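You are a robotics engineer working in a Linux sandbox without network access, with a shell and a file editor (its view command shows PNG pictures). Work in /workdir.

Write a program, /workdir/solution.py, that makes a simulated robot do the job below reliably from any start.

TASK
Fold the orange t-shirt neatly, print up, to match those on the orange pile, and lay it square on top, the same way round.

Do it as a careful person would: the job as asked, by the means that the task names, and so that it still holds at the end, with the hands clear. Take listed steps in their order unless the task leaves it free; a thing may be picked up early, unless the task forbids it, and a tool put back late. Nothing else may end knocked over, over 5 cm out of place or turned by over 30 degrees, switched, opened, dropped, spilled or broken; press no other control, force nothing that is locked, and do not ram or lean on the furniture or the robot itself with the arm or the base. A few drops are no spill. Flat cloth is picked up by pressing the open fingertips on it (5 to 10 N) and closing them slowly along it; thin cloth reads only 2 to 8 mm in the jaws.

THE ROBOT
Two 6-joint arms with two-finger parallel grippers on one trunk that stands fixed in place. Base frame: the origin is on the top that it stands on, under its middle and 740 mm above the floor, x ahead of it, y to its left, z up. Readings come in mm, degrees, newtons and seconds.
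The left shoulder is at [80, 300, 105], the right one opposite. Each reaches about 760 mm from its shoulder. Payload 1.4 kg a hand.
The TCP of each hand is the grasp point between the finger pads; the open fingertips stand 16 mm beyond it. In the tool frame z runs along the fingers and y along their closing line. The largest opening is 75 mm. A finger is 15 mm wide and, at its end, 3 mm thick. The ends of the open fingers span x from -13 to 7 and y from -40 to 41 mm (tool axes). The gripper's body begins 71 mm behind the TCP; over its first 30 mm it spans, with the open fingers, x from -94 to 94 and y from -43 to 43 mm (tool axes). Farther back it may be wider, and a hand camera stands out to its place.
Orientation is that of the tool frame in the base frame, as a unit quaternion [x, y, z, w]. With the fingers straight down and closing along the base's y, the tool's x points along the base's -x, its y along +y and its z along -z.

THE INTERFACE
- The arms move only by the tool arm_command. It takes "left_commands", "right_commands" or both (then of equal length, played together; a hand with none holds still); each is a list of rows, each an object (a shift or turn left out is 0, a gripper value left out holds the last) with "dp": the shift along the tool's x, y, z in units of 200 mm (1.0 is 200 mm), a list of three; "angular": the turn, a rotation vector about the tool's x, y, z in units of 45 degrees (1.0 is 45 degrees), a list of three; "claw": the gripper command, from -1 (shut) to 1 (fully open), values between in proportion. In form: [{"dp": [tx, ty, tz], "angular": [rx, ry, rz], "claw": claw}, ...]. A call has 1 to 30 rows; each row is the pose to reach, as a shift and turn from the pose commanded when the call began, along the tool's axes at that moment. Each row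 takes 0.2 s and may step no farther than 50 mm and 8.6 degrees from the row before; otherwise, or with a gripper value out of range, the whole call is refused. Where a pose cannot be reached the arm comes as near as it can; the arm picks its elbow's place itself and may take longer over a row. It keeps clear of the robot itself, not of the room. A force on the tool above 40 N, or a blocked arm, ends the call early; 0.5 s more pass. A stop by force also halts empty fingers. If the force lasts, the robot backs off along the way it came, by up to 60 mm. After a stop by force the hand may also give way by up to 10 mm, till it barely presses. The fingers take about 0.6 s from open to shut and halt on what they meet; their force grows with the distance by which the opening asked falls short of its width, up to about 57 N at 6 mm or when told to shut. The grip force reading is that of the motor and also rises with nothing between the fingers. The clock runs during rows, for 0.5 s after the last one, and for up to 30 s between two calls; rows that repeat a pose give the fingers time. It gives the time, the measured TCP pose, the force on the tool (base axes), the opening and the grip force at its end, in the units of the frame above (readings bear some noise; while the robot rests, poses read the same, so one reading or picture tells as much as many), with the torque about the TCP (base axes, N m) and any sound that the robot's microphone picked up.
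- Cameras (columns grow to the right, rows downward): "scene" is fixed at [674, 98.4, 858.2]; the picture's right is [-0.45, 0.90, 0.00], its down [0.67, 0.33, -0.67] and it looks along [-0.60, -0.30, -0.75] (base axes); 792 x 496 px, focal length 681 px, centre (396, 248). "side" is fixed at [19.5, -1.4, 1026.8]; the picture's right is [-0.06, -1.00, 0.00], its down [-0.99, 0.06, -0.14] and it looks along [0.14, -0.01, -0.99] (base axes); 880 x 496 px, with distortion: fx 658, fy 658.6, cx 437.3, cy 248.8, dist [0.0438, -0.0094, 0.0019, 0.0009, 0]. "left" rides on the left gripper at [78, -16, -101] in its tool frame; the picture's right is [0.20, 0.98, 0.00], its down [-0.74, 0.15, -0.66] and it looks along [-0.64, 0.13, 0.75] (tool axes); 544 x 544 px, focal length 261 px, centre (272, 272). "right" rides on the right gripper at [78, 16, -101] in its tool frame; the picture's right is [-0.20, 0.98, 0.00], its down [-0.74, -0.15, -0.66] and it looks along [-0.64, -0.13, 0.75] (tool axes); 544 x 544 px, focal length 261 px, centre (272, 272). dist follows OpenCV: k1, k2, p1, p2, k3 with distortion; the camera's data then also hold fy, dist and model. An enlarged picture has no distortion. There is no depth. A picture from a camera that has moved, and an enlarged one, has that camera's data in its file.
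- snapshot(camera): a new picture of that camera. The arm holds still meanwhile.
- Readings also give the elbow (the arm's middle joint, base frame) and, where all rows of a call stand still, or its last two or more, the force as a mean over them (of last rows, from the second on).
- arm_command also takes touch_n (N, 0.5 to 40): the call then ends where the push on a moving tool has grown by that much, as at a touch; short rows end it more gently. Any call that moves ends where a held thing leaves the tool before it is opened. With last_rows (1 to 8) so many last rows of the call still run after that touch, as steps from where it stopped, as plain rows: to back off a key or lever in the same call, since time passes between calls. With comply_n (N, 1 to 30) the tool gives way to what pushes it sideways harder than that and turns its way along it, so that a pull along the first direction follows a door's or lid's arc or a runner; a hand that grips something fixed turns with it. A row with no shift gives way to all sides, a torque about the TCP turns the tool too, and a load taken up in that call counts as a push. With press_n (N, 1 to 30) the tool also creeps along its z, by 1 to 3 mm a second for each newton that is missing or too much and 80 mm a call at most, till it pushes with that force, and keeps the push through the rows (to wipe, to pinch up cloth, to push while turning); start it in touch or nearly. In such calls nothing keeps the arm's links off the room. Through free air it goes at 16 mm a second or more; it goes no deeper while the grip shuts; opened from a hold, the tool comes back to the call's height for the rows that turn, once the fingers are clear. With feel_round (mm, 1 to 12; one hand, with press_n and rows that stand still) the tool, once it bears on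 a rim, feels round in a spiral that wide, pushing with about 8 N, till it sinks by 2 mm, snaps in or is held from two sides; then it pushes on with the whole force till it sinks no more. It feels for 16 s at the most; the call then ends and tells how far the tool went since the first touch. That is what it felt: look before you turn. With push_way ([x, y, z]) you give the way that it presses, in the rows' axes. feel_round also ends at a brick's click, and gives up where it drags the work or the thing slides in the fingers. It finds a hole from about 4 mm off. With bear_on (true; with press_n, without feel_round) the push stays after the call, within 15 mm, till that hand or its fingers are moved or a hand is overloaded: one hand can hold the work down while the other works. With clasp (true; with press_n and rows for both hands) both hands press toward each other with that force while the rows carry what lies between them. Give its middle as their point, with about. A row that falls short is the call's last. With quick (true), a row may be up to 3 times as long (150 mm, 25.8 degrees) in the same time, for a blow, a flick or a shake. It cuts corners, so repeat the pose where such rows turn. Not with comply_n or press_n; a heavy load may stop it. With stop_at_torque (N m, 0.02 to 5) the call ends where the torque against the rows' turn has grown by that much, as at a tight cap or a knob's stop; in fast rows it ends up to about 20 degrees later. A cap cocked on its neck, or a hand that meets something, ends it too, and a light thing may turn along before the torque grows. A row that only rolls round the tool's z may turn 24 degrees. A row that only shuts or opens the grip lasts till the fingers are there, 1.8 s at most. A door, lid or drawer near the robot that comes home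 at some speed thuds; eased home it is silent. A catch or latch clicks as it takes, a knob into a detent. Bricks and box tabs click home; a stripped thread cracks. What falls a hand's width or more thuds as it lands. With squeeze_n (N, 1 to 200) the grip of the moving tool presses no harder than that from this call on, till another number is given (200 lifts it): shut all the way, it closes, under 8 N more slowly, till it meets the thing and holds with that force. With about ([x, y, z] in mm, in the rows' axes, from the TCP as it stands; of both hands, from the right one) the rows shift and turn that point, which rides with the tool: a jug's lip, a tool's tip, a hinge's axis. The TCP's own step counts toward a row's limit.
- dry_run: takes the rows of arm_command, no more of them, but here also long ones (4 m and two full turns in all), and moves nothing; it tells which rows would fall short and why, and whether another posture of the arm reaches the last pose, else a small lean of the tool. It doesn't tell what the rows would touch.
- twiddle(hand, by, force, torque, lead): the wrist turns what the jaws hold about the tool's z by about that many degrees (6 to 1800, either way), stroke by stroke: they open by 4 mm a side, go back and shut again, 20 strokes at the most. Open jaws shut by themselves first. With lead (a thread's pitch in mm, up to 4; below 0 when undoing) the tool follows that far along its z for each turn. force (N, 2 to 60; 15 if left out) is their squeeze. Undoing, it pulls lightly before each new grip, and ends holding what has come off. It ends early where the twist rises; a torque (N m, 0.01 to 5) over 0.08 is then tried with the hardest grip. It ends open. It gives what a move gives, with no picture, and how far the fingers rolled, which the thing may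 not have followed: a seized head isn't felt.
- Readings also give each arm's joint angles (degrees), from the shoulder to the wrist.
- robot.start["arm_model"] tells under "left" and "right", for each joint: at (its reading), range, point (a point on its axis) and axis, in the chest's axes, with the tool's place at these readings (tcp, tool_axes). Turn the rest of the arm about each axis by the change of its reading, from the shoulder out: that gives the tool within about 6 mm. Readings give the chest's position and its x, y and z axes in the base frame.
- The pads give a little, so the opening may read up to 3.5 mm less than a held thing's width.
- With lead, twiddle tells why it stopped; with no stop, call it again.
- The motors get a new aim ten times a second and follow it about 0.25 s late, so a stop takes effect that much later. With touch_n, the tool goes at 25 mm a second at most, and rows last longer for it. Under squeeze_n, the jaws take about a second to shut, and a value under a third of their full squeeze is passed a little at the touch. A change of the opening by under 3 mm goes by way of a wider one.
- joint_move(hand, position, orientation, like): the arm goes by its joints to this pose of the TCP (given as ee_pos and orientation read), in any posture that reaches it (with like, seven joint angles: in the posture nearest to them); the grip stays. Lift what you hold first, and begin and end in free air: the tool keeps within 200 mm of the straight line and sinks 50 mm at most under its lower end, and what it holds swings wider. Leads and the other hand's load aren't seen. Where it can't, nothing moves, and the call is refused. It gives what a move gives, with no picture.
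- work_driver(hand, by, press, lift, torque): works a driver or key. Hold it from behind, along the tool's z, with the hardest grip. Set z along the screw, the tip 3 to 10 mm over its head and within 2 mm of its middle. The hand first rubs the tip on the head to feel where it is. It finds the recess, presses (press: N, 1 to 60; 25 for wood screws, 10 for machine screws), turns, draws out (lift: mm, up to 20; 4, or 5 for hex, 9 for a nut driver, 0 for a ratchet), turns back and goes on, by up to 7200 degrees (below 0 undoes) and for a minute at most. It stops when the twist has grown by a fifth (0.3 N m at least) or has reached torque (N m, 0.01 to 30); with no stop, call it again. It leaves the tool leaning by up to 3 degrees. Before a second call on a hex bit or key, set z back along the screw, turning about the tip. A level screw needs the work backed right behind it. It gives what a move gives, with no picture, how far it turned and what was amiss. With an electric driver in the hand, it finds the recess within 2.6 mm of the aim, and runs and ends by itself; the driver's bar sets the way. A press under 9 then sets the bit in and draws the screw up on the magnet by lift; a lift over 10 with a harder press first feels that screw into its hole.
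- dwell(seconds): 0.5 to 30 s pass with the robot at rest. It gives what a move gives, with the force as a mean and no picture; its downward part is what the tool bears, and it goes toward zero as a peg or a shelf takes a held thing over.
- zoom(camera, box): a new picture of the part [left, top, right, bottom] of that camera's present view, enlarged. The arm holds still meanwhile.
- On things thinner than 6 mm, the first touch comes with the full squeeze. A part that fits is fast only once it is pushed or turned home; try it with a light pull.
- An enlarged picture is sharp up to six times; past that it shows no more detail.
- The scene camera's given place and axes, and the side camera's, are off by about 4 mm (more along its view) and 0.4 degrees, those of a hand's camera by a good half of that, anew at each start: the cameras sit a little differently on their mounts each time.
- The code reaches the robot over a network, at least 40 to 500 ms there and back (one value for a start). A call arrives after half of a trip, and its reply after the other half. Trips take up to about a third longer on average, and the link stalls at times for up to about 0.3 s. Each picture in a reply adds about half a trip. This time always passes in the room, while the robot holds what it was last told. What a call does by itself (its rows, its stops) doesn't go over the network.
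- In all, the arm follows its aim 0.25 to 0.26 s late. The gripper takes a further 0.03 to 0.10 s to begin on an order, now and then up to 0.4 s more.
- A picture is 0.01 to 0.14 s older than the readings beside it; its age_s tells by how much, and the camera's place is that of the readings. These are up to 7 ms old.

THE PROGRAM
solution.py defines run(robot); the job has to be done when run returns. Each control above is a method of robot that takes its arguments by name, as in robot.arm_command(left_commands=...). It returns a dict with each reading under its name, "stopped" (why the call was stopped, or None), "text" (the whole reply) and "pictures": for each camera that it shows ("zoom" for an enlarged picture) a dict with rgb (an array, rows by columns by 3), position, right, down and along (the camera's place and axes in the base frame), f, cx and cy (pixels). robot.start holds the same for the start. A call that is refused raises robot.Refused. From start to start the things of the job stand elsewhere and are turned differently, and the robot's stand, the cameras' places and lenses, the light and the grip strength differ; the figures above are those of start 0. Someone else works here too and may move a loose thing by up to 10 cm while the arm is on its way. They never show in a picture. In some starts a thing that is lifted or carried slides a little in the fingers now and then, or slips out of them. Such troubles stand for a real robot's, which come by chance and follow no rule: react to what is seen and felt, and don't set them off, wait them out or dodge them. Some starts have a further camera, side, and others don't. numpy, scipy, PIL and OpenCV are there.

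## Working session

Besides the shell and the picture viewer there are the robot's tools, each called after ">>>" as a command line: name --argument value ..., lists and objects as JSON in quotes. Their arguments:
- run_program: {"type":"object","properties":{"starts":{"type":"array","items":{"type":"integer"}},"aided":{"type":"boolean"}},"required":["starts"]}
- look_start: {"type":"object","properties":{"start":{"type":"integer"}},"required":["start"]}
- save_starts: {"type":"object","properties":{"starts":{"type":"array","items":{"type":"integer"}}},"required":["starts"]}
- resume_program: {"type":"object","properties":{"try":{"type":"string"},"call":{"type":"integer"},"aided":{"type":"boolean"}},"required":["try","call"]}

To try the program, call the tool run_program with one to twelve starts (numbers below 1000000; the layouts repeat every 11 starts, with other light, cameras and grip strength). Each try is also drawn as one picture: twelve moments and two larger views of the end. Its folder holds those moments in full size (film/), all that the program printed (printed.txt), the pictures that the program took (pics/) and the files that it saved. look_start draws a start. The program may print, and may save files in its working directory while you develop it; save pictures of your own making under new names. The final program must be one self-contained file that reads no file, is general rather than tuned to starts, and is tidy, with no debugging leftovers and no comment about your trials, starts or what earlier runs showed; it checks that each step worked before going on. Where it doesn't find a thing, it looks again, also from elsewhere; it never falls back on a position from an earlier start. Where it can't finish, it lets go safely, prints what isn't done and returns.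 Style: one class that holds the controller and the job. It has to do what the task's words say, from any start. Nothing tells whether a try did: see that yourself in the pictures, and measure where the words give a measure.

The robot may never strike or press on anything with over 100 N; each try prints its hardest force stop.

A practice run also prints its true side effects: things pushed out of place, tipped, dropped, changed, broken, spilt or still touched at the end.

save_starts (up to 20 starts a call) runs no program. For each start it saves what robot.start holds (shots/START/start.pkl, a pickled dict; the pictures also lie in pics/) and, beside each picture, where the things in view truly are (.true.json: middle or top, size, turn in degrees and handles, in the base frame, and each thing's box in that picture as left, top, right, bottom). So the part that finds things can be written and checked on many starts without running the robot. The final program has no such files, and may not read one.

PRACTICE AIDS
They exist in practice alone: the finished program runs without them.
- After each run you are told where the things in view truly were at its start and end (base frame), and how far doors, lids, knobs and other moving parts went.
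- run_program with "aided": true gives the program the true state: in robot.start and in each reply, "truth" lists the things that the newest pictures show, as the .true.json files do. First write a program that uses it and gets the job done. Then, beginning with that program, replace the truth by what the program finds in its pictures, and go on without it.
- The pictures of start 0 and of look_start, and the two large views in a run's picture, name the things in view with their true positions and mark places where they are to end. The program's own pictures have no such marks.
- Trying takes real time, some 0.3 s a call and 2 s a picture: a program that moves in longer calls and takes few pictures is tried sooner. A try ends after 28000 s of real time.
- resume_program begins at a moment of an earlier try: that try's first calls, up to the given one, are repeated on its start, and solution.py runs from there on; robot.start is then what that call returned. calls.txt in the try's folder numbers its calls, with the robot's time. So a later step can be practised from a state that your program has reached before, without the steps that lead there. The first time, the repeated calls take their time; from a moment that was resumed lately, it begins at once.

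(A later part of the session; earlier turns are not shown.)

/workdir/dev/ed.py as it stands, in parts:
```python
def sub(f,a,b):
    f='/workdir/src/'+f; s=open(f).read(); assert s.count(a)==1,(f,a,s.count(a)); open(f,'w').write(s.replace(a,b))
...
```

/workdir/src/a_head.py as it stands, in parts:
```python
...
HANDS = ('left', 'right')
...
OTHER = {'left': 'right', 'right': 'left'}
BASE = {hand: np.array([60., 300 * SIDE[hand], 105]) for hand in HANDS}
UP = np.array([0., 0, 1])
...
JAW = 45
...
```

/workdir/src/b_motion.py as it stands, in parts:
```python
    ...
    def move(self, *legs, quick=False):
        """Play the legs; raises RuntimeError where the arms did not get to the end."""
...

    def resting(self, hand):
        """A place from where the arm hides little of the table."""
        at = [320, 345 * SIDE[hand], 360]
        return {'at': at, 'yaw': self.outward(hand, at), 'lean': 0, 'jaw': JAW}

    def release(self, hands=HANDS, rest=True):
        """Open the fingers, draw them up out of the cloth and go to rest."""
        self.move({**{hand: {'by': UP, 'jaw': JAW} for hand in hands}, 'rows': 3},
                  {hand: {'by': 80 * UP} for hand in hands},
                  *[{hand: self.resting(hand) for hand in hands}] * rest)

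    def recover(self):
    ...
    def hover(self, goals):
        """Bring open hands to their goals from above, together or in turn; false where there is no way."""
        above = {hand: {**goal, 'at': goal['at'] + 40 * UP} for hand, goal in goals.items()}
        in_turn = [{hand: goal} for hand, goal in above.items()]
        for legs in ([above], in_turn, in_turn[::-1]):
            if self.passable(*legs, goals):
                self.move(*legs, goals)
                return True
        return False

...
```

```bash
cd /workdir && cat src/d_job.py src/z_dev.py dev/mock.py /tmp/mk.py
```

```text
    # ------------------------------------------------------- spreading the shirt

    def pinch_tip(self, view, tip, hands=HANDS):
        """Pinch a tip with the hand that suits it best; gives that hand, or None after a miss."""
        grip = self.grip_at(view, tip)
        return next(iter(self.pinch_any(*({hand: grip} for hand in hands)) or [None]))

    def draw_out(self, hand):
        """Let the shirt hang from one hand, then trail it across the table."""
        def to(x, y, z):
            at = [x, SIDE[hand] * y, z]
            return {hand: {'at': at, 'yaw': self.outward(hand, at), 'lean': 0}}

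        self.move(to(290, 50, 350), to(290, -30, 600))
        self.move(to(290, -30, 490), to(290, -30, 610), to(290, -30, 490), to(290, -30, 600), quick=True)
        self.move(to(270, -170, 540), to(310, 290, 60))

    def take_ends(self, view, tip):
        """Take the shirt by a tip and by the end that then hangs lowest; false where that fails."""
        hand = self.pinch_tip(view, tip)
        for again in (True, True, False):
            if not hand:
                return False
            self.draw_out(hand)
            for _ in range(2):
                view = self.look()
                distance = np.linalg.norm(view['points'] - self.pose(hand)[0][:2], axis=1)
                other = self.pinch_tip(view, view['points'][np.argmax(distance)], [OTHER[hand]])
                if other:
                    break
            if other and distance.max() > (400 if again else 250):
                return True
            self.release([hand])
            hand = other
        self.release()
        return False

    def hang_up(self, height, yaws):
        """Raise the held edge level in front of the robot, pull it taut and shake the shirt out; gives its length."""
        left, right = (self.aim[hand][:2] for hand in HANDS)
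        span, turn = np.linalg.norm(left - right), wrap(heading(left - right) - 90)
        legs = []
        for share, z in ((.1, 200), (.4, height - 100), (.7, height), (1, height)):
            middle = (1 - share) * (left + right) / 2 + share * np.array([385, 0])
            legs.append({})
            for hand in HANDS:
                at = np.r_[middle + SIDE[hand] * span / 2 * towards(90 + (1 - share) * turn), z]
                at[0] = min(at[0], self.wall - 70)
                yaw = self.aim[hand][3] + min(1.5 * share, 1) * (yaws[hand] - self.aim[hand][3])
                legs[-1][hand] = {'at': at, 'yaw': self.rolled(hand, at, yaw), 'lean': 0}
        self.move(*legs)
        while span < 620:
            span += 40
            self.move({hand: {'at': [385, SIDE[hand] * span / 2, height]} for hand in HANDS})
            reached = self.pose('left')[0][1] - self.pose('right')[0][1]
            if span - reached > 20:
                break
        self.move(*({hand: {'at': [x, SIDE[hand] * (reached + 8) / 2, height]} for hand in HANDS}
                    for x in (310, 420, 310, 385)), quick=True)
        return reached + 8

    def lay_across(self):
        """Hang the shirt up from both hands and lay it down towards the robot; true where a short edge is held."""
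        span = self.hang_up(540, {hand: 0 for hand in HANDS})
        short = span < 375
        hang, far = (460, min(self.edge + 40, self.wall - 60, 500)) if short else (370, min(self.limit, 500))
        near = 100 + np.clip(span - 330, 0, 200) * .55
        slack = max(hang - 50 - far + near, 0)
        middle = (far + near) / 2 if short else near
        path = [(far, hang + 60), (far, hang), (middle, max(hang - far + middle, 50)),
                (middle, max(hang - far + middle - slack, 50)), (near, 50)]
        self.move(*({hand: {'at': [x, SIDE[hand] * span / 2, z]} for hand in HANDS} for x, z in path))
        return short

    def better_grip(self):
        """With the shirt laid down in both hands, take one step towards holding both hem corners.

        A hem that lies free is taken at once; a free hem corner pairs with the one that is held;
        holding both sleeves frees the hem. False where no such grip was got.
        """
        view = self.look()
        ends = {hand: self.pose(hand)[0][:2] for hand in HANDS}
        hem = self.find_hem(view)
        if hem:
            self.release(rest=False)
            return self.pinch_hem(view, hem)
        sleeve, corner = self.find_sleeve(view), self.find_corner(view, ends)
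        tip = sleeve[0] if sleeve else view['points'][np.argmax(view['points'][:, 0])]
        hand = min(HANDS, key=lambda h: np.linalg.norm(ends[h] - (sleeve[1] if sleeve else tip)))
        if sleeve and np.linalg.norm(ends[hand] - tip) > 310:
            hand = OTHER[hand]
        elif corner and not (sleeve and np.linalg.norm(corner[0] - tip) < 60):
            tip, hand = corner[0], OTHER[corner[1]]
        elif tip[0] < ends[hand][0] + 90:
            return False
        self.release([hand], rest=False)
        return bool(self.pinch_tip(view, tip, [hand]))

    def pinch_hem(self, view, corners):
        corners = sorted(corners, key=lambda corner: -corner[1])
        return bool(self.pinch_any({hand: self.grip_at(view, corner) for hand, corner in zip(HANDS, corners)}))

    def open_out(self, view, attempt):
        """Work round the shirt till it is laid down from a short edge, as the hem is."""
        hem, sleeve = self.find_hem(view), self.find_sleeve(view)
        outermost = view['points'][np.argmax(view['points'] @ towards(70 * np.sin(2.4 * attempt)))]
        if self.pinch_hem(view, hem) if hem else self.take_ends(view, sleeve[0] if sleeve and attempt else outermost):
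            for _ in range(5):
                if self.lay_across() or not self.better_grip():
                    break
            else:
                self.lay_across()
            self.release()

    @staticmethod
    def half_width(down):
        """Half the folded width; a little less at the hem, so that the lower half stays hidden."""
        return FOLDED_WIDTH / 2 - 7 * down / HEM[1]

    def turn_over(self, view, lie):
        """Hang the shirt from both ends of one side's fold line, and lay it on its other face with that side folded in."""
        down = np.arange(-40, 560, 2.)
        line = self.on_table(lie, np.c_[self.half_width(down), down])
        line = line[self.sample(view['mask'], line, 0) > 0][8:-8]
        line = line[line[:, 0] <= self.limit]
        hem_hand = HANDS[self.hem_side < 0]
        grips = {OTHER[hem_hand]: (line[0], lie[2]), hem_hand: (line[-1], lie[2] + 180)}
        if not self.pinch_any(grips, play=10):
            return False
        span = self.hang_up(450, {hand: wrap(-90 * SIDE[hand] - self.cloth_side[hand]) for hand in HANDS})
        middle = min(self.limit - 210, self.wall - 305, 300)
        ends = {OTHER[hem_hand]: middle - self.half_width(0), hem_hand: max(middle, 272) - self.half_width(HEM[1])}
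        span = np.sqrt(span ** 2 - np.ptp(list(ends.values())) ** 2)
        legs = []
        for out, z in ((360, 430), (360, 365), (180, 190), (0, 32)):
            legs.append({'step': 35})
            for hand, x in ends.items():
                at = [min(x + out, self.wall - 48), SIDE[hand] * span / 2, z]
                legs[-1][hand] = {'at': at, 'yaw': self.rolled(hand, at, self.aim[hand][3])}
        self.move(*legs)
        self.release()
        return True

    def spread(self):
        """Get the shirt flat on its front, with the near side folded in; gives its lie."""
        turns = 0
        for attempt in range(self.ROUNDS):
            view = self.look()
            fits = [self.fit_pattern(view, 90 * self.hem_side, False)]
            if not turns:
                fits.append(self.fit_pattern(view, 180, True))
            lie, slack, body, sleeve = min(fits, key=lambda fit: fit[2])
            if turns and abs(slack) < 25 and body < 20 and sleeve < 35 and view['print'].sum() < 60:
                return lie
            if body < 45 and slack < 130 and len(view['points']) * CELL ** 2 > 1e5 and turns < 4:
                turns = turns + 1 if self.turn_over(view, lie) else 4 * (turns < 4)
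            else:
                turns = 0
                self.open_out(view, attempt)
        raise RuntimeError('the shirt would not lie flat')

    # ----------------------------------------------------------------- folding

    def fold_far_side(self, lie):
        """Fold the far side and its sleeve in over the back."""
        hem_hand = HANDS[self.hem_side < 0]
        for _ in range(3):
            view = self.look()
            lie, slack = self.fit_pattern(view, lie[2], False)[:2]
            outline = view['outline']
            sleeve = outline[np.argmin(np.linalg.norm(outline - self.on_table(lie, [228, 105]), axis=1))]
            grips = {hem_hand: self.grip_at(view, self.corner_near(view, self.on_table(lie, HEM - [0, slack]))),
                     OTHER[hem_hand]: self.grip_at(view, sleeve)}
            if self.pinch_any(grips, lift=np.array([-14, 0, 22])):
                break
        else:
            raise RuntimeError('the far side could not be pinched')
        held = {hand: self.in_pattern(lie, spot) for hand, (spot, _) in grips.items()}
        room = min(self.wall - 50 - grips[OTHER[hem_hand]][0][0], 290 - lie[0])
        if room > 45:
            lie = lie + [room, 0, (90 * self.hem_side - lie[2]) / 2]
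            self.move({**{hand: {'at': np.r_[self.on_table(lie, spot), 40]} for hand, spot in held.items()}, 'step': 20})
        legs = []
        for along, rise, lean in ((.55, .6, 10), (0, .9, 15), (-.55, .6, 25), (-1, .1, 30)):
            legs.append({'step': 25})
            for hand, (a, b) in held.items():
                line = self.half_width(b)
                at = np.r_[self.on_table(lie, [line + along * (a - line), b]), 27 + rise * (a - line)]
                legs[-1][hand] = {'at': at, 'yaw': self.rolled(hand, at, self.aim[hand][3]), 'lean': [lean, 0]}
        self.move(*legs)
        self.release()
        return lie

    def measure_strip(self, view, lie):
        """The folded strip: its lie, its length, and per slice along it the places of its near and far edges."""
        lie = np.array(lie)
        for _ in range(2):
            across, down = self.in_pattern(lie, view['points']).T
            top, bottom = np.percentile(down, [.2, 99])
            levels = np.arange(top + 55, bottom - 15, 10)
            edges = np.array([[side(across[np.abs(down - level) < 3]) for side in (np.min, np.max)] for level in levels])
            slope, middle = np.polyfit(levels - top, edges.mean(1), 1)
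            lie[:2] = self.on_table(lie, [middle, top])
            lie[2] -= self.hem_side * np.degrees(np.arctan(slope))
        return lie, bottom - top + 4, edges - edges.mean()

    def fold_in_half(self, lie):
        """Bring the hem over onto the shoulders."""
        for _ in range(3):
            view = self.look(10)
            lie, length, edges = self.measure_strip(view, lie)
            corners = [self.grip_at(view, self.corner_near(view, self.on_table(lie, [edge, length])), 24)
                       for edge in edges[-1]]
            grips = self.pinch_any(dict(zip(HANDS, corners)), dict(zip(HANDS, corners[::-1])),
                                   lift=np.r_[-20 * towards(lie[2]), 30])
            if grips:
                break
        else:
            raise RuntimeError('the hem could not be pinched')
        held = {hand: self.in_pattern(lie, spot) for hand, (spot, _) in grips.items()}
        line = FOLDED_LENGTH - 6
        stops = [{hand: np.r_[self.on_table(lie, [a, line + np.cos(turn) * (b - line)]),
                              45 + .78 * np.sin(turn) * (b - line)] for hand, (a, b) in held.items()}
                 for turn in np.radians(np.linspace(20, 180, 9))]
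        self.move(*self.keep_apart(stops))
        self.release()
        return lie

    # --------------------------------------------------------------- the pile

    def upright_lean(self, hand, at, yaw):
        """The least lean along the closing line that lets the hand be here, so that what hangs from it stays level."""
        tips = np.array(sorted(np.arange(-55, 56, 2.), key=abs))
        lean = tips[:, None] * towards(yaw + 90)
        good = self.free(hand, np.tile(at, (len(tips), 1)), tool_axes(np.full(len(tips), yaw), lean))
        return lean[np.argmax(good)]

    def measure_packet(self, view, lie):
        """The middle of the folded edge, the direction to the collar from there, the width and the length."""
        centre, size, angle = cv2.minAreaRect(view['points'].astype('f4'))
        expected = lie[2] + 180
        collar = expected + wrap(angle - expected, 90)
        along, across = (view['points'] @ towards(collar + turn) for turn in (0, 90))
        middle = np.abs(across - np.median(across)) < 25
        edge = along[middle].min() * towards(collar) + (across.min() + across.max()) / 2 * towards(collar + 90)
        return edge, collar, np.ptp(across), along.max() - along[middle].min()

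    def carry(self, lie, centre, collar, top):
        """Pinch the packet's folded edge, let it hang, and lay it print up on the pile."""
        hand = 'left' if centre[1] > 0 else 'right'
        target = centre - FOLDED_LENGTH / 2 * towards(collar)
        hang = FOLDED_LENGTH - 14
        touch = np.r_[target + (hang + 12) * towards(collar), top + hang + 8]
        end = np.r_[target + 14 * towards(collar), top + 34]
        for _ in range(3):
            edge, lying, _, _ = self.measure_packet(self.look(12), lie)
            turn = collar - lying + 180
            ways = [goal for _, goal in self.pinch_poses(hand, edge + 14 * towards(lying), lying + 90, play=8, roll=140)
                    if all(abs(wrap(goal['yaw'] + turn - self.outward(hand, at))) < 100 for at in (touch, end))]
            if not ways or not self.hover({hand: ways[0]}):
                raise RuntimeError('the packet cannot be turned to suit the pile')
            if self.pinch({hand: ways[0]}, lift=np.r_[20 * towards(lying), 35]):
                break
            self.release([hand])
        else:
            raise RuntimeError('the packet could not be pinched')
        first = self.aim[hand][3]
        last = self.outward(hand, touch) + wrap(first + turn - self.outward(hand, touch))
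        lifted = np.r_[edge + 130 * towards(lying), touch[2] + 15]
        swing = (self.outward(hand, lifted) + self.outward(hand, touch)) / 2
        stops = [(np.r_[edge + 80 * towards(lying), 140], first), (lifted, first),
                 (np.r_[BASE[hand][:2] + 340 * towards(swing), lifted[2]], (first + last) / 2),
                 (touch + 15 * UP, last), (touch, last), ((touch + end) / 2, last), (end, last)]
        legs = []
        for at, yaw in stops:
            yaw = self.rolled(hand, at, yaw)
            legs.append({hand: {'at': at, 'yaw': yaw, 'lean': self.upright_lean(hand, at, yaw)}, 'step': 30})
        self.move(*legs[:4])
        self.move(*legs[4:])
        self.move({hand: {'by': UP, 'jaw': 30}, 'rows': 3}, {hand: {'by': 80 * UP}})
        return hand

    def viewpoint(self, hand, centre, radius=185):
        """A goal from which the hand's camera sees all of a disc, as nearly from above as may be."""
        picture = self.robot.start['pictures'][hand]
        at, axes = (np.array(self.robot.start[hand + '_ee_pos']),
                    Rotation.from_quat(self.robot.start[hand + '_orientation']).as_matrix())
        mount = axes.T @ (picture['position'] - at)
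        optics = axes.T @ np.array([picture[axis] for axis in ('right', 'down', 'along')]).T
        swing, reach, z, roll, tip, nod = (grid.ravel() for grid in np.meshgrid(
            self.outward(hand, centre) + np.arange(-45, 46, 15), np.arange(220, 421, 50), np.arange(220, 381, 40),
            np.arange(-100, 101, 25), np.arange(15, 56, 10), (0, -15, -30)))
        at = np.c_[BASE[hand][:2] + reach[:, None] * towards(swing), z]
        yaw = swing + roll
        lean = tip[:, None] * towards(swing) + nod[:, None] * towards(yaw)
        axes = tool_axes(yaw, lean)
        rim = np.c_[centre + radius * towards(np.arange(0, 360, 30)), np.full(12, 30)]
        eye = at + axes @ mount
        ray = (rim - eye[:, None]) @ (axes @ optics)
        column, row = (ray[..., k] / np.maximum(ray[..., 2], 1) * picture['f'] for k in (0, 1))
        outside = np.maximum.reduce([np.abs(column) - picture['cx'] + 15, -row - picture['cy'] + 15, row + 15]).max(1)
        cost = 5 * np.maximum(outside, 0) + np.linalg.norm(eye[:, :2] - centre, axis=1) + .3 * z
        k = np.argmin(np.where(self.free(hand, at, axes), cost, np.inf))
        return {'at': at[k], 'yaw': yaw[k], 'lean': lean[k], 'jaw': 75}

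    ROUNDS = 9

    def run(self):
        self.move({hand: self.resting(hand) for hand in HANDS})
        self.rest_joints = {hand: self.state[hand + '_joint angles'] for hand in HANDS}
        self.survey_table()
        self.job()


import os, pickle, time, traceback
class Spy:
    def __init__(s,robot): s.r=robot; s.start=robot.start; s.Refused=robot.Refused; s.n=0; s.f=open('log.txt','w'); s.t0=time.time(); s.truth=None; s.pile=None; s.piles={}; s.clock=0; s.note(robot.start)
    def note(s,r):
        for t in r.get('truth') or []:
            if t['name']=='orange t-shirt': s.truth=t
            if t['name'].startswith('folded'): s.piles[t['centre'][2]>22]=t
            if t['name'].startswith('folded') and t['centre'][2]>22: s.pile=t
    def say(s,*a): print(*[np.round(x,1).tolist() if isinstance(x,(np.ndarray,float,np.floating)) else x for x in a],file=s.f,flush=True)
    def __getattr__(s,name):
        def call(**k):
            r=getattr(s.r,name)(**k); s.n+=1; s.note(r); s.clock=r.get('clock') or s.clock
            odd=[l[:260] for l in r['text'].split('\n') if not l.startswith(('left_','right_','left joints','right joints','stops so','chest','clock','truth'))]
            if name=='arm_command':
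                import sys; fr=sys._getframe(); names=[]
                while fr: names.append(fr.f_code.co_name); fr=fr.f_back
                hs=[h for h in HANDS if h+'_commands' in k]
                s.say('#%d'%s.n,'/'.join([n for n in names if n not in('call','move','wrapped')][:2][::-1]),len(k[hs[0]+'_commands']),'t=%.0f/%.0f'%(s.clock,time.time()-s.t0),*['%s%s F%s w%s'%(h[0],np.int_(r[h+'_ee_pos']).tolist(),np.int_(r[h+'_contact_force']).tolist(),r[h+'_grip_width']) for h in hs],odd or '')
            elif name not in('snapshot','zoom') and 'every row' not in r['text']: s.say('#%d'%s.n,name,odd)
            return r
        return call
class Dev(ShirtFolder):
    def px(s,p): return int((860-p[1])/2),int((680-p[0])/2)
    def flush(s):
        if getattr(s,'im',None) is not None: cv2.imwrite(s.imname,s.im[20:330,230:630])
    def look(s,*a):
        import sys; v=super().look(*a); r=s.robot; who=sys._getframe(1).f_code.co_name
        s.im=np.ascontiguousarray(v['rgb'][...,::-1]); s.imname='v%03d_%s.png'%(r.n,who)
        if r.truth:
            for p,t in zip(r.truth['own_corners']+[r.truth['neck']],'HHSSN'): cv2.putText(s.im,t,(s.px(p)[0]-3,s.px(p)[1]+3),0,0.3,(255,255,255),1)
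            r.say('   T',np.int_(r.truth['own_corners']).tolist(),np.int_(r.truth['neck']).tolist(),r.truth['lies_open'],r.truth['top_z'])
        r.say('   look',who,'area',v['mask'].sum()*4,'print',v['print'].sum())
        pickle.dump(dict(mask=np.packbits(v['mask']),seen=np.packbits(v['seen']),rgb=cv2.imencode('.jpg',v['rgb'],[1,97])[1],truth=r.truth,edge=s.edge,wall=s.wall),open(s.imname[:-3]+'pkl','wb'))
        s.flush(); return v
    def fit_pattern(s,v,down,whole):
        lie,k,b,sl=super().fit_pattern(v,down,whole); s.robot.say('   fit',down,lie,float(k),float(b),float(sl))
        if b<55:
            P=np.vstack([PATTERN[::-1]*[-1,1],PATTERN]); P=P-np.outer(P[:,1]>260,[0,k])
            cv2.polylines(s.im,[np.array([s.px(p) for p in s.on_table(lie,P)])],False,(0,255,0),1); cv2.putText(s.im,'%.0f %.0f %.0f'%(k,b,sl),(470,45+20*whole),0,.7,(0,255,255),1); s.flush()
        return lie,k,b,sl
    def pinch_any(s,*c,**k):
        for g in c[0].values(): cv2.circle(s.im,s.px(g[0]),6,(255,255,0),2)
        s.flush(); o=super().pinch_any(*c,**k)
        if not o: s.robot.say('   NOPINCH',c)
        return o
    def hang_up(s,*a):
        if s.robot.clock>s.stop and a[0]>500: raise RuntimeError('flat: out of time')
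        o=super().hang_up(*a); s.robot.say('   span',o)
        if a[0]<500: cv2.imwrite('z%03d_hang.jpg'%s.robot.n,s.snapshot('scene')['rgb'][...,::-1])
        return o
    stop=240
    def pinch(s,goals,**k):
        ok=super().pinch(goals,**k); s.robot.say('   PINCH',ok,*[(h,np.int_(g['at'][:2]).tolist(),int(g['yaw']),np.int_(g['lean']).tolist(),int(g['cloth side'])) for h,g in goals.items()]); return ok
    def measure_strip(s,*a):
        o=super().measure_strip(*a); s.robot.say('   strip',o[0],o[1],np.int_(o[2][::4].T).tolist()); return o
    def measure_packet(s,*a):
        o=super().measure_packet(*a); s.robot.say('   packet',*o); return o
    def closeup(s,name,c,half=200,z=10):
        for cam in s.cameras:
            p=s.robot.start['pictures'][cam]; P=np.array([[c[0]+i*half,c[1]+j*half,z] for i in(-1,1) for j in(-1,1)]); u,v,_=s.project(p,P); h,w=p['rgb'].shape[:2]
            box=[int(max(u.min(),0)),int(max(v.min(),0)),int(min(u.max(),w)),int(min(v.max(),h))]
            if box[2]-box[0]>40 and box[3]-box[1]>40:
                cv2.imwrite('z%03d_%s_%s.jpg'%(s.robot.n,name,cam),s.robot.zoom(camera=cam,box=box)['pictures']['zoom']['rgb'][...,::-1])
    def handview(s,name,hand,goal):
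        s.move({hand:goal}); p=s.snapshot(hand); pickle.dump(dict(p=p,pile=s.robot.pile,truth=s.robot.truth,pose=s.pose(hand)),open('h_%s.pkl'%name,'wb')); cv2.imwrite('h_%s.jpg'%name,p['rgb'][...,::-1])
    def fixed(s,name): pickle.dump(dict(p={c:s.snapshot(c) for c in s.cameras},pile=s.robot.pile,piles=s.robot.piles,truth=s.robot.truth,pose={h:s.pose(h) for h in HANDS}),open('f_%s.pkl'%name,'wb'))
    def job(s):
        r=s.robot; r.say('edge',s.edge,s.wall)
        for hand in HANDS:
            if r.pile is None: s.move({hand:s.viewpoint(hand,np.array([170.,530*SIDE[hand]]))}); s.snapshot(hand); s.move({hand:s.resting(hand)})
        T=r.pile; c=np.array(T['centre'][:2]); hand='left' if c[1]>0 else 'right'; r.say('pile',T)
        s.hem_side=int(-np.sign(c[1])*np.sign(np.cos(np.radians(T['yaw']+90))))
        vp=s.viewpoint(hand,c); r.say('vp',vp); s.handview('before',hand,vp); s.move({hand:s.resting(hand)})
        at=[330,60*SIDE[hand],330]
        for k in range(3):
            try:
                lie=s.spread(); s.closeup('near',(330,0),270)
                lie=s.fold_far_side(lie); s.closeup('strip',(280,0),260)
                lie=s.fold_in_half(lie); s.closeup('packet',(280,-130*s.hem_side))
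                s.carry(lie,c,T['yaw']+90,41.); s.handview('after',hand,vp); s.move({hand:s.resting(hand)}); s.move({hand:{'at':at,'yaw':s.outward(hand,at)}}); s.closeup('pile',c,200,50); s.fixed('end'); r.say('END',r.truth)
                print('DONE',r.clock); return
            except RuntimeError as e:
                r.say('TROUBLE',str(e)); print('TROUBLE',r.n,e)
                if r.clock>260 or 'flat' in str(e): return
                s.recover()
def run(robot):
    try: Dev(Spy(robot)).run()
    except Exception: print(traceback.format_exc()[-900:])
"""kinematic stand-in: checks reach and arm-to-arm gaps of every planned move"""
import sys,pickle,numpy as np
exec(''.join(open('/workdir/src/'+f).read() for f in ('a_head.py','b_motion.py','c_vision.py','d_job.py')))
class R:
    def __init__(s,st): s.start=st; s.p={h:(np.array(st[h+'_ee_pos']),Rotation.from_quat(st[h+'_orientation']).as_matrix()) for h in HANDS}; s.t=0; s.span=500; s.verbose=True
    def dry_run(s,**k): return dict(text='ok')
    def arm_command(s,quick=False,**k):
        P={h:[s.p[h]] for h in HANDS}; n=len(next(iter(k.values())))
        for h in HANDS:
            p,A=s.p[h]
            for i in range(n):
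                r=k[h+'_commands'][i] if h+'_commands' in k else dict(dp=[0,0,0],angular=[0,0,0])
                q=(p+A@np.array(r['dp'])*200,A@Rotation.from_rotvec(np.radians(np.array(r['angular'])*45)).as_matrix())
                d=np.linalg.norm(q[0]-P[h][-1][0]); a=np.degrees(Rotation.from_matrix(q[1]@P[h][-1][1].T).magnitude())
                assert d<=50*(3 if quick else 1) and a<=8.6*(3 if quick else 1),(d,a)
                P[h].append(q)
            s.p[h]=P[h][-1]
        B={h:solve_arm(h,np.array([a for a,b in P[h]]),np.array([b for a,b in P[h]])) for h in HANDS}
        gap=[(cdist(l[:,:3],r[:,:3])-l[:,3:]-r[:,3]).min() for l,r in zip(B['left'][1],B['right'][1])]
        kk=np.argmin(gap); l,r=B['left'][1][kk],B['right'][1][kk]; D=cdist(l[:,:3],r[:,:3])-l[:,3:]-r[:,3]; ij=np.unravel_index(D.argmin(),D.shape); NM=['up']*5+['fore']*6+['wr0','motor','wr','wr2']+['rail']*2+['body']*2+['cam0','cam']+['fin']*2
        pair=(NM[ij[0]],np.int_(l[ij[0],:3]).tolist(),NM[ij[1]],np.int_(r[ij[1],:3]).tolist()) if min(gap)<25 else ''
        low=min((B[h][1][:,:-2,2]-B[h][1][:,:-2,3]).min() for h in HANDS)
        s.t+=n*.2+.8; fr=sys._getframe(2).f_code.co_name
        tilt={h:int(np.degrees(np.arccos(np.clip(-s.p[h][1][2,2],-1,1)))) for h in HANDS}
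        if s.verbose or min(gap)<25 or low<-15 or not all(B[h][0].all() for h in HANDS): print(' ',fr,n,'gap %.0f@%d low %.0f'%(min(gap),np.argmin(gap),low),'bad',[int((~B[h][0]).sum()) for h in HANDS],*[(np.int_(s.p[h][0]).tolist(),tilt[h]) for h in HANDS],pair)
        out=dict(stopped=None,text='')
        for h in HANDS: out.update({h+'_ee_pos':s.p[h][0],h+'_orientation':Rotation.from_matrix(s.p[h][1]).as_quat(),h+'_grip_width':3.})
        d=out['left_ee_pos'][1]-out['right_ee_pos'][1]
        if fr=='hang_up' and d>s.span: out['left_ee_pos']=out['left_ee_pos']-[0,(d-s.span)/2,0]; out['right_ee_pos']=out['right_ee_pos']+[0,(d-s.span)/2,0]
        return out
def poly(P):
    m=np.zeros(MAP_X.shape,'u1'); cv2.fillPoly(m,[np.int32(np.c_[(860-P[:,1])/2,(680-P[:,0])/2].round())],1); mask=m>0
    b=max(cv2.findContours(m,cv2.RETR_EXTERNAL,cv2.CHAIN_APPROX_NONE)[0],key=len)[:,0]; b=np.c_[MAP_X[b[:,1],0],MAP_Y[0,b[:,0]]]
    return dict(mask=mask,seen=np.ones_like(mask),outline=resample(ndimage.gaussian_filter1d(b,1.2,axis=0,mode='wrap'),4),points=np.c_[MAP_X[mask],MAP_Y[mask]],print=np.zeros(3))
full=np.vstack([PATTERN[::-1]*[-1,1],PATTERN]); clip=lambda lo,hi,b=999:np.c_[np.clip(full[:,0],lo,hi),np.minimum(full[:,1],b)]
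def trial(edge,wall,side,centre,collar,verbose):
    r=R(pickle.load(open('/workdir/shots/0/start.pkl','rb'))); r.verbose=verbose; F=ShirtFolder(r); F.edge=edge; F.wall=wall; F.limit=min(edge-12,wall-56); F.hem_side=side
    F.move({h:F.resting(h) for h in HANDS})
    def hold(a,b,span):
        r.span=span; assert F.pinch_any({'left':a,'right':b}); print('lay',F.lay_across())
    hold(([310,290],-90),([300,-150],90),520); F.release(rest=False); hold(([F.limit-10,150],-135),([F.limit-10,-150],135),300); F.release()
    v=poly(F.on_table(np.array([545,0,180.]),full)); lie=F.fit_pattern(v,180,True); print(lie); r.span=414
    assert F.turn_over(v,lie[0])
    c0=min(F.limit-210,wall-305,300); c1=max(c0,272); lie=np.array([c0,-253*side,side*(90-(c1-c0)/414*57.3)])
    F.look=lambda *a:poly(F.on_table(lie,clip(-107,999))); v=F.look(); print(lie,F.fit_pattern(v,90*side,False))
    assert F.turn_over(v,lie)
    lie=F.fold_far_side(lie); print(lie)
    F.look=lambda *a:poly(F.on_table(lie,clip(-105,105))); print(F.fold_in_half(lie+[5,5,4]))
    F.look=lambda *a:poly(F.on_table(lie,clip(-105,105,240))); hand=F.carry(lie,np.array(centre,float),collar,41.)
    vp=F.viewpoint(hand,np.array(centre,float)); F.move({hand:vp}); F.move({hand:F.resting(hand)}); print(r.t)
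if __name__=='__main__':
  np.set_printoptions(precision=1,suppress=True,legacy='1.25')
  for i,a in enumerate([(600,600,1,(192,-582),-13),(600,600,-1,(123,-561),3),(550,550,1,(106,-549),30),(450,np.inf,1,(205,520),180),(497,np.inf,1,(270,510),180)]):
    print('==',a)
    try: trial(*a,i==0)
    except (RuntimeError,AssertionError) as e: import traceback; print('ERR',traceback.format_exc()[-500:])
import sys,os,pickle,json; sys.path.insert(0,'/workdir/dev'); os.chdir('/tmp/mk')
import mock, numpy as np
ns={}; exec(open('/workdir/solution.py').read(),ns)
st=pickle.load(open('/workdir/shots/3/start.pkl','rb'))
st['truth']=json.load(open('/workdir/shots/3/pics/000_scene.true.json'))['things']
print([t for t in st['truth'] if 'shirt' in t['name']])
class R2(mock.R):
    Refused=ValueError
    def snapshot(s,camera): return dict(text='',pictures={camera:st['pictures'][camera]})
    def zoom(s,camera,box): return dict(text='',pictures={'zoom':st['pictures'][camera]})
    def arm_command(s,**k):
        o=super().arm_command(**k)
        for h in mock.HANDS: o[h+'_contact_force']=[0,0,0]; o[h+'_joint angles']=[0]*7
        o['clock']=s.t; s.last=o; return o
    def joint_move(s,hand,position,orientation,like):
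        s.p[hand]=(np.array(position,float),mock.Rotation.from_quat(orientation).as_matrix()); return s.last
r=R2(st); r.verbose=False
ns['run'](r)
```

```bash
cd /workdir && cat dev/ed.py && python3 - <<'E'
import sys; sys.path.insert(0,'dev')
from ed import *
sub('src/b_motion.py','''        self.move({**{hand: {'by': UP, 'jaw': JAW} for hand in hands}, 'rows': 3},
                  {hand: {'by': 80 * UP} for hand in hands},
                  *[{hand: self.resting(hand) for hand in hands}] * rest)
''','''        legs = [{**{hand: {'by': UP, 'jaw': JAW} for hand in hands}, 'rows': 3}, {hand: {'by': 80 * UP} for hand in hands}]
        if rest:
            legs += [{hand: {'at': self.ahead(self.aim[hand][:3] + 120 * UP)} for hand in hands},
                     {hand: self.resting(hand) for hand in hands}]
        self.move(*legs)
''')
sub('src/b_motion.py','''    def resting(self, hand):''','''    @staticmethod
    def ahead(at):
        """The place, or one before it from where a hand gets round its own foot."""
        return np.maximum(at, [240, -np.inf, 0])

    def resting(self, hand):''')
sub('src/b_motion.py','''        above = {hand: {**goal, 'at': goal['at'] + 40 * UP} for hand, goal in goals.items()}''','''        above = {hand: {**goal, 'at': self.ahead(goal['at'] + 40 * UP)} for hand, goal in goals.items()}''')
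E
python3 dev/mock.py
```

```text
def sub(f,a,b):
    f='/workdir/src/'+f; s=open(f).read(); assert s.count(a)==1,(f,a,s.count(a)); open(f,'w').write(s.replace(a,b))
def between(f,a,b,new):
    f='/workdir/src/'+f; s=open(f).read(); i=s.index(a); j=s.index(b,i) if b else len(s); open(f,'w').write(s[:i]+new+s[j:])
== (600, 600, 1, (192, -582), -13)
  trial 7 gap 489@0 low 63 bad [0, 0] ([320, 345, 360], 43) ([320, -345, 359], 43) 
  hover 15 gap 220@14 low 63 bad [0, 0] ([309, 290, 69], 0) ([300, -150, 69], 0) 
  pinch 15 gap 220@1 low 50 bad [0, 0] ([310, 290, 64], 0) ([300, -150, 64], 0) 
  hang_up 20 gap 220@0 low 63 bad [0, 0] ([385, 220, 540], 87) ([385, -220, 539], 87) 
  hang_up 1 gap 379@0 low 63 bad [0, 0] ([385, 240, 540], 86) ([385, -240, 539], 86) 
  hang_up 1 gap 409@0 low 63 bad [0, 0] ([385, 260, 540], 87) ([385, -260, 539], 86) 
  hang_up 1 gap 439@0 low 63 bad [0, 0] ([385, 280, 540], 87) ([385, -280, 539], 86) 
  hang_up 4 gap 443@2 low 63 bad [0, 0] ([385, 263, 540], 86) ([385, -263, 539], 86) 
  lay_across 18 gap 428@14 low 63 bad [0, 0] ([208, 264, 49], 0) ([208, -264, 49], 0) 
lay False
  release 5 gap 428@0 low 63 bad [0, 0] ([208, 264, 130], 0) ([208, -264, 130], 0) 
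  hover 18 gap 69@18 low 63 bad [0, 0] ([530, 145, 69], 19) ([526, -146, 69], 30) 
  pinch 16 gap 69@0 low 18 bad [0, 0] ([530, 145, 64], 19) ([526, -146, 64], 30) 
  hang_up 24 gap 69@0 low 63 bad [0, 0] ([385, 146, 540], 87) ([384, -146, 539], 86) 
  hang_up 1 gap 253@0 low 63 bad [0, 0] ([385, 166, 540], 87) ([384, -166, 539], 86) 
  hang_up 4 gap 261@2 low 63 bad [0, 0] ([385, 153, 540], 86) ([384, -153, 539], 86) 
  lay_across 21 gap 108@21 low 63 bad [0, 0] ([99, 154, 49], 0) ([99, -154, 49], 0) 
lay True
ERR 290],-90),([300,-150],90),520); F.release(rest=False); hold(([F.limit-10,150],-135),([F.limit-10,-150],135),300); F.release()
                                                                                                                                 ~~~~~~~~~^^
  File "<string>", line 236, in release
  File "<string>", line 193, in move
  File "<string>", line 167, in plan
  File "<string>", line 148, in postures
RuntimeError: the left hand cannot reach [173. 218. 207.   3.   0.   0.  45.]

== (600, 600, -1, (123, -561), 3)
lay False
lay True
ERR 290],-90),([300,-150],90),520); F.release(rest=False); hold(([F.limit-10,150],-135),([F.limit-10,-150],135),300); F.release()
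                                                                                                                                 ~~~~~~~~~^^
  File "<string>", line 236, in release
  File "<string>", line 193, in move
  File "<string>", line 167, in plan
  File "<string>", line 148, in postures
RuntimeError: the left hand cannot reach [173. 218. 207.   3.   0.   0.  45.]

== (550, 550, 1, (106, -549), 30)
lay False
lay True
ERR 290],-90),([300,-150],90),520); F.release(rest=False); hold(([F.limit-10,150],-135),([F.limit-10,-150],135),300); F.release()
                                                                                                                                 ~~~~~~~~~^^
  File "<string>", line 236, in release
  File "<string>", line 193, in move
  File "<string>", line 167, in plan
  File "<string>", line 148, in postures
RuntimeError: the left hand cannot reach [173. 218. 207.   3.   0.   0.  45.]

== (450, inf, 1, (205, 520), 180)
lay False
lay True
ERR 290],-90),([300,-150],90),520); F.release(rest=False); hold(([F.limit-10,150],-135),([F.limit-10,-150],135),300); F.release()
                                                                                                                                 ~~~~~~~~~^^
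  File "<string>", line 236, in release
  File "<string>", line 193, in move
  File "<string>", line 167, in plan
  File "<string>", line 148, in postures
RuntimeError: the left hand cannot reach [173. 218. 207.   3.   0.   0.  45.]

== (497, inf, 1, (270, 510), 180)
lay False
lay True
ERR 290],-90),([300,-150],90),520); F.release(rest=False); hold(([F.limit-10,150],-135),([F.limit-10,-150],135),300); F.release()
                                                                                                                                 ~~~~~~~~~^^
  File "<string>", line 236, in release
  File "<string>", line 193, in move
  File "<string>", line 167, in plan
  File "<string>", line 148, in postures
RuntimeError: the left hand cannot reach [173. 218. 207.   3.   0.   0.  45.]
Traceback (most recent call last):
  File "<stdin>", line 3, in <module>
  File "/workdir/dev/ed.py", line 2, in sub
    f='/workdir/src/'+f; s=open(f).read(); assert s.count(a)==1,(f,a,s.count(a)); open(f,'w').write(s.replace(a,b))
                           ~~~~^^^
FileNotFoundError: [Errno 2] No such file or directory: '/workdir/src/src/b_motion.py'
```

```bash
cd /workdir && python3 - <<'E'
import sys; sys.path.insert(0,'dev')
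from ed import *
sub('b_motion.py','''        self.move({**{hand: {'by': UP, 'jaw': JAW} for hand in hands}, 'rows': 3},
                  {hand: {'by': 80 * UP} for hand in hands},
                  *[{hand: self.resting(hand) for hand in hands}] * rest)
''','''        legs = [{**{hand: {'by': UP, 'jaw': JAW} for hand in hands}, 'rows': 3}, {hand: {'by': 80 * UP} for hand in hands}]
        if rest:
            legs += [{hand: {'at': self.ahead(self.aim[hand][:3] + 120 * UP)} for hand in hands},
                     {hand: self.resting(hand) for hand in hands}]
        self.move(*legs)
''')
sub('b_motion.py','''    def resting(self, hand):''','''    @staticmethod
    def ahead(at):
        """The place, or one before it from where a hand gets round its own foot."""
        return np.maximum(at, [240, -np.inf, 0])

    def resting(self, hand):''')
sub('b_motion.py','''        above = {hand: {**goal, 'at': goal['at'] + 40 * UP} for hand, goal in goals.items()}''','''        above = {hand: {**goal, 'at': self.ahead(goal['at'] + 40 * UP)} for hand, goal in goals.items()}''')
E
python3 dev/mock.py
```

```text
== (600, 600, 1, (192, -582), -13)
  trial 7 gap 489@0 low 63 bad [0, 0] ([320, 345, 360], 43) ([320, -345, 359], 43) 
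  hover 15 gap 220@14 low 63 bad [0, 0] ([309, 290, 69], 0) ([300, -150, 69], 0) 
  pinch 15 gap 220@1 low 50 bad [0, 0] ([310, 290, 64], 0) ([300, -150, 64], 0) 
  hang_up 20 gap 220@0 low 63 bad [0, 0] ([385, 220, 540], 87) ([385, -220, 539], 87) 
  hang_up 1 gap 379@0 low 63 bad [0, 0] ([385, 240, 540], 86) ([385, -240, 539], 86) 
  hang_up 1 gap 409@0 low 63 bad [0, 0] ([385, 260, 540], 87) ([385, -260, 539], 86) 
  hang_up 1 gap 439@0 low 63 bad [0, 0] ([385, 280, 540], 87) ([385, -280, 539], 86) 
  hang_up 4 gap 443@2 low 63 bad [0, 0] ([385, 263, 540], 86) ([385, -263, 539], 86) 
  lay_across 18 gap 428@14 low 63 bad [0, 0] ([208, 264, 49], 0) ([208, -264, 49], 0) 
lay False
  release 5 gap 428@0 low 63 bad [0, 0] ([208, 264, 130], 0) ([208, -264, 130], 0) 
  hover 18 gap 69@18 low 63 bad [0, 0] ([530, 145, 69], 19) ([526, -146, 69], 30) 
  pinch 16 gap 69@0 low 18 bad [0, 0] ([530, 145, 64], 19) ([526, -146, 64], 30) 
  hang_up 24 gap 69@0 low 63 bad [0, 0] ([385, 146, 540], 87) ([384, -146, 539], 86) 
  hang_up 1 gap 253@0 low 63 bad [0, 0] ([385, 166, 540], 87) ([384, -166, 539], 86) 
  hang_up 4 gap 261@2 low 63 bad [0, 0] ([385, 153, 540], 86) ([384, -153, 539], 86) 
  lay_across 21 gap 108@21 low 63 bad [0, 0] ([99, 154, 49], 0) ([99, -154, 49], 0) 
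lay True
  release 16 gap 108@5 low 63 bad [0, 0] ([320, 345, 359], 43) ([320, -344, 359], 43) 
(array([545.6,  -1.3, 179.9]), -0.580827924107935, 2.6217897, 3.0163305)
ERR Traceback (most recent call last):
  File "/workdir/dev/mock.py", line 55, in <module>
    try: trial(*a,i==0)
         ~~~~~^^^^^^^^^
  File "/workdir/dev/mock.py", line 43, in trial
    assert F.turn_over(v,lie[0])
           ~~~~~~~~~~~^^^^^^^^^^
AssertionError

== (600, 600, -1, (123, -561), 3)
lay False
lay True
(array([545.5,   0.9, 180.1]), -0.4936166559571001, 2.5710285, 2.709956)
ERR Traceback (most recent call last):
  File "/workdir/dev/mock.py", line 55, in <module>
    try: trial(*a,i==0)
         ~~~~~^^^^^^^^^
  File "/workdir/dev/mock.py", line 43, in trial
    assert F.turn_over(v,lie[0])
           ~~~~~~~~~~~^^^^^^^^^^
AssertionError

== (550, 550, 1, (106, -549), 30)
lay False
lay True
(array([545.6,  -1.3, 179.9]), -0.580827924107935, 2.6252398, 3.0163305)
ERR Traceback (most recent call last):
  File "/workdir/dev/mock.py", line 55, in <module>
    try: trial(*a,i==0)
         ~~~~~^^^^^^^^^
  File "/workdir/dev/mock.py", line 43, in trial
    assert F.turn_over(v,lie[0])
           ~~~~~~~~~~~^^^^^^^^^^
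AssertionError

== (450, inf, 1, (205, 520), 180)
lay False
lay True
(array([543.6,  -1.5, 179.8]), 1.4018787189236923, 2.7752123, 2.9310532)
  hover 15 gap -30@10 low 63 bad [0, 0] ([86, 100, 70], 4) ([428, 103, 69], 34) ('motor', [336, 76, 306], 'wr', [369, 54, 296])
ERR ll last):
  File "/workdir/dev/mock.py", line 55, in <module>
    try: trial(*a,i==0)
         ~~~~~^^^^^^^^^
  File "/workdir/dev/mock.py", line 43, in trial
    assert F.turn_over(v,lie[0])
           ~~~~~~~~~~~^^^^^^^^^^
  File "<string>", line 711, in turn_over
  File "<string>", line 632, in hang_up
  File "<string>", line 193, in move
  File "<string>", line 167, in plan
  File "<string>", line 148, in postures
RuntimeError: the left hand cannot reach [141. 143. 288. -37.   0.   0.   0.]

== (497, inf, 1, (270, 510), 180)
lay False
lay True
(array([545. ,  -1.1, 179.9]), 0.05903358467203114, 2.6193333, 2.7401612)
ERR Traceback (most recent call last):
  File "/workdir/dev/mock.py", line 55, in <module>
    try: trial(*a,i==0)
         ~~~~~^^^^^^^^^
  File "/workdir/dev/mock.py", line 43, in trial
    assert F.turn_over(v,lie[0])
           ~~~~~~~~~~~^^^^^^^^^^
AssertionError
```

```bash
cd /workdir && python3 - <<'E'
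import sys; sys.path.insert(0,'dev')
from ed import *
sub('d_job.py','''at[0] = min(at[0], self.wall - 70)''','''at[0] = np.clip(at[0], 110 + .4 * z, self.wall - 70)''')
sub('d_job.py','''        line = line[line[:, 0] <= self.limit]
        hem_hand = HANDS[self.hem_side < 0]
''','''        hem_hand = HANDS[self.hem_side < 0]
        line = line[(line[:, 0] <= self.limit) & (np.linalg.norm(line - BASE[OTHER[hem_hand]][:2], axis=1) < 575) | (down[:len(line)] > 150)]
''')
E
python3 dev/mock.py | sed -n '12,200p'
```

```text
  release 5 gap 428@0 low 63 bad [0, 0] ([208, 264, 130], 0) ([208, -264, 130], 0) 
  hover 18 gap 69@18 low 63 bad [0, 0] ([530, 145, 69], 19) ([526, -146, 69], 30) 
  pinch 16 gap 69@0 low 18 bad [0, 0] ([530, 145, 64], 19) ([526, -146, 64], 30) 
  hang_up 24 gap 69@0 low 63 bad [0, 0] ([385, 146, 540], 87) ([384, -146, 539], 86) 
  hang_up 1 gap 253@0 low 63 bad [0, 0] ([385, 166, 540], 87) ([384, -166, 539], 86) 
  hang_up 4 gap 261@2 low 63 bad [0, 0] ([385, 153, 540], 86) ([384, -153, 539], 86) 
  lay_across 21 gap 108@21 low 63 bad [0, 0] ([99, 154, 49], 0) ([99, -154, 49], 0) 
lay True
  release 16 gap 108@5 low 63 bad [0, 0] ([320, 345, 359], 43) ([320, -344, 359], 43) 
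(array([545.6,  -1.3, 179.9]), -0.580827924107935, 2.6217897, 3.0163305)
  hover 16 gap -16@12 low 63 bad [0, 0] ([87, 100, 69], 0) ([459, 101, 69], 34) ('motor', [339, 50, 275], 'fore', [370, 39, 328])
  pinch 16 gap 82@0 low -1 bad [0, 0] ([87, 100, 64], 0) ([459, 101, 64], 34) 
  hang_up 20 gap 64@2 low 63 bad [0, 0] ([385, 185, 449], 59) ([385, -185, 449], 56) 
  hang_up 1 gap 229@0 low 63 bad [0, 0] ([385, 205, 449], 58) ([385, -205, 449], 56) 
  hang_up 1 gap 258@0 low 63 bad [0, 0] ([385, 225, 449], 58) ([385, -225, 449], 58) 
  hang_up 4 gap 263@2 low 63 bad [0, 0] ([385, 210, 449], 58) ([385, -210, 449], 56) 
  turn_over 23 gap 211@23 low 63 bad [0, 0] ([194, 210, 31], 0) ([187, -210, 31], 0) 
  release 20 gap 211@5 low 63 bad [0, 0] ([320, 345, 359], 43) ([320, -344, 359], 43) 
[ 295. -253.   90.] (array([ 295.7, -253.4,   89.9]), -0.4528624821094436, 2.441258, 2.6473987)
  hover 15 gap 197@14 low 63 bad [0, 0] ([395, 205, 69], 0) ([401, -206, 69], 0) 
  pinch 15 gap 197@15 low 45 bad [0, 0] ([395, 205, 64], 0) ([401, -206, 64], 0) 
  hang_up 12 gap 197@2 low 63 bad [0, 0] ([385, 206, 449], 58) ([385, -206, 449], 58) 
  hang_up 1 gap 254@0 low 63 bad [0, 0] ([385, 226, 449], 58) ([385, -226, 449], 58) 
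  hang_up 4 gap 259@2 low 63 bad [0, 0] ([385, 211, 449], 58) ([385, -210, 449], 58) 
  turn_over 23 gap 157@23 low 63 bad [0, 0] ([194, 210, 31], 0) ([187, -210, 31], 0) 
  release 20 gap 157@5 low 63 bad [0, 0] ([319, 345, 359], 43) ([319, -344, 359], 43) 
  hover 19 gap 158@17 low 63 bad [0, 0] ([447, 204, 69], 4) ([507, -132, 69], 9) 
  pinch 15 gap 158@0 low 32 bad [0, 0] ([433, 204, 41], 4) ([493, -132, 41], 9) 
  fold_far_side 12 gap 147@12 low 54 bad [0, 0] ([346, 205, 32], 29) ([294, -134, 37], 29) 
  release 23 gap 147@6 low 54 bad [0, 0] ([320, 345, 359], 43) ([320, -344, 359], 43) 
[ 295.7 -253.4   89.9]
  hover 18 gap 30@17 low 63 bad [0, 0] ([386, 208, 69], 24) ([213, 193, 69], 34) 
  pinch 16 gap 42@0 low 5 bad [0, 0] ([386, 188, 49], 24) ([213, 173, 49], 34) 
  fold_in_half 19 gap 54@1 low 63 bad [0, 0] ([382, -219, 44], 26) ([208, -217, 44], 16) 
  release 23 gap 1@9 low 63 bad [1, 0] ([319, 345, 359], 43) ([319, -344, 359], 43) ('cam', [299, -167, 293], 'rail', [258, -179, 288])
[ 295.9 -246.2   89.8]
  hover 10 gap 278@9 low 63 bad [0, 0] ([319, 345, 359], 43) ([295, -27, 69], 0) 
  pinch 15 gap 282@3 low 45 bad [0, 0] ([319, 345, 359], 43) ([296, -47, 54], 0) 
  carry 28 gap 303@0 low 63 bad [0, 0] ([319, 345, 359], 43) ([308, -608, 293], 38) 
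  carry 13 gap 538@1 low 63 bad [0, 0] ([319, 345, 359], 43) ([86, -557, 74], 1) 
  carry 5 gap 540@0 low 63 bad [0, 0] ([319, 345, 359], 43) ([86, -557, 155], 1) 
  trial 11 gap 520@11 low 63 bad [0, 0] ([319, 345, 359], 43) ([116, -615, 299], 31) 
  trial 20 gap 462@10 low 63 bad [0, 0] ([319, 345, 359], 43) ([320, -345, 359], 43) 
162.60000000000008
== (600, 600, -1, (123, -561), 3)
lay False
lay True
(array([545.5,   0.9, 180.1]), -0.4936166559571001, 2.5710285, 2.709956)
  hover 16 gap -16@12 low 63 bad [0, 0] ([459, -101, 69], 34) ([87, -100, 69], 0) ('fore', [370, -39, 328], 'motor', [339, -50, 275])
[295. 253. -90.] (array([295.8, 253.4, -89.9]), -0.4619872540855936, 2.4407513, 2.6395242)
[295.8 253.4 -89.9]
  release 23 gap 18@8 low 55 bad [0, 0] ([319, 344, 360], 43) ([319, -344, 359], 43) ('motor', [285, 170, 355], 'cam', [318, 186, 292])
[295.9 246.2 -89.8]
171.00000000000006
== (550, 550, 1, (106, -549), 30)
lay False
lay True
(array([545.6,  -1.3, 179.9]), -0.580827924107935, 2.6252398, 3.0163305)
  hover 16 gap -16@12 low 63 bad [0, 0] ([87, 100, 69], 0) ([459, 101, 69], 34) ('motor', [339, 50, 275], 'fore', [370, 39, 328])
[ 245.  -253.    86.3] (array([ 246.3, -253.7,   86.3]), -1.741809019769968, 2.315307, 2.8109531)
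ERR  last):
  File "/workdir/dev/mock.py", line 55, in <module>
    try: trial(*a,i==0)
         ~~~~~^^^^^^^^^
  File "/workdir/dev/mock.py", line 46, in trial
    assert F.turn_over(v,lie)
           ~~~~~~~~~~~^^^^^^^
  File "<string>", line 722, in turn_over
  File "<string>", line 245, in release
  File "<string>", line 193, in move
  File "<string>", line 167, in plan
  File "<string>", line 148, in postures
RuntimeError: the right hand cannot reach [ 138. -210.  113.   90.    0.    0.   45.]

== (450, inf, 1, (205, 520), 180)
lay False
lay True
(array([543.6,  -1.5, 179.8]), 1.4018787189236923, 2.7752123, 2.9310532)
  hover 15 gap -30@10 low 63 bad [0, 0] ([86, 100, 70], 4) ([428, 103, 69], 34) ('motor', [336, 76, 306], 'wr', [369, 54, 296])
ERR :
  File "/workdir/dev/mock.py", line 55, in <module>
    try: trial(*a,i==0)
         ~~~~~^^^^^^^^^
  File "/workdir/dev/mock.py", line 43, in trial
    assert F.turn_over(v,lie[0])
           ~~~~~~~~~~~^^^^^^^^^^
  File "<string>", line 722, in turn_over
  File "<string>", line 245, in release
  File "<string>", line 193, in move
  File "<string>", line 167, in plan
  File "<string>", line 148, in postures
RuntimeError: the right hand cannot reach [ 120. -209.  106.  -47.    0.    0.   45.]

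== (497, inf, 1, (270, 510), 180)
lay False
lay True
(array([545. ,  -1.1, 179.9]), 0.05903358467203114, 2.6193333, 2.7401612)
  hover 16 gap -16@12 low 63 bad [0, 0] ([87, 100, 69], 0) ([458, 102, 69], 34) ('motor', [339, 50, 275], 'fore', [368, 44, 329])
[ 275. -253.   90.] (array([ 275.6, -253.4,   89.9]), -0.49066277385868123, 2.421092, 3.3245876)
[ 275.6 -253.4   89.9]
  hover 19 gap 21@15 low 63 bad [0, 0] ([366, 207, 69], 19) ([193, 193, 69], 35) ('cam', [343, 179, 261], 'rail', [286, 159, 243])
  release 23 gap -2@9 low 63 bad [0, 0] ([320, 345, 359], 43) ([319, -344, 359], 43) ('cam', [291, -162, 301], 'rail', [256, -168, 281])
[ 274.8 -246.4   89.6]
157.8
```

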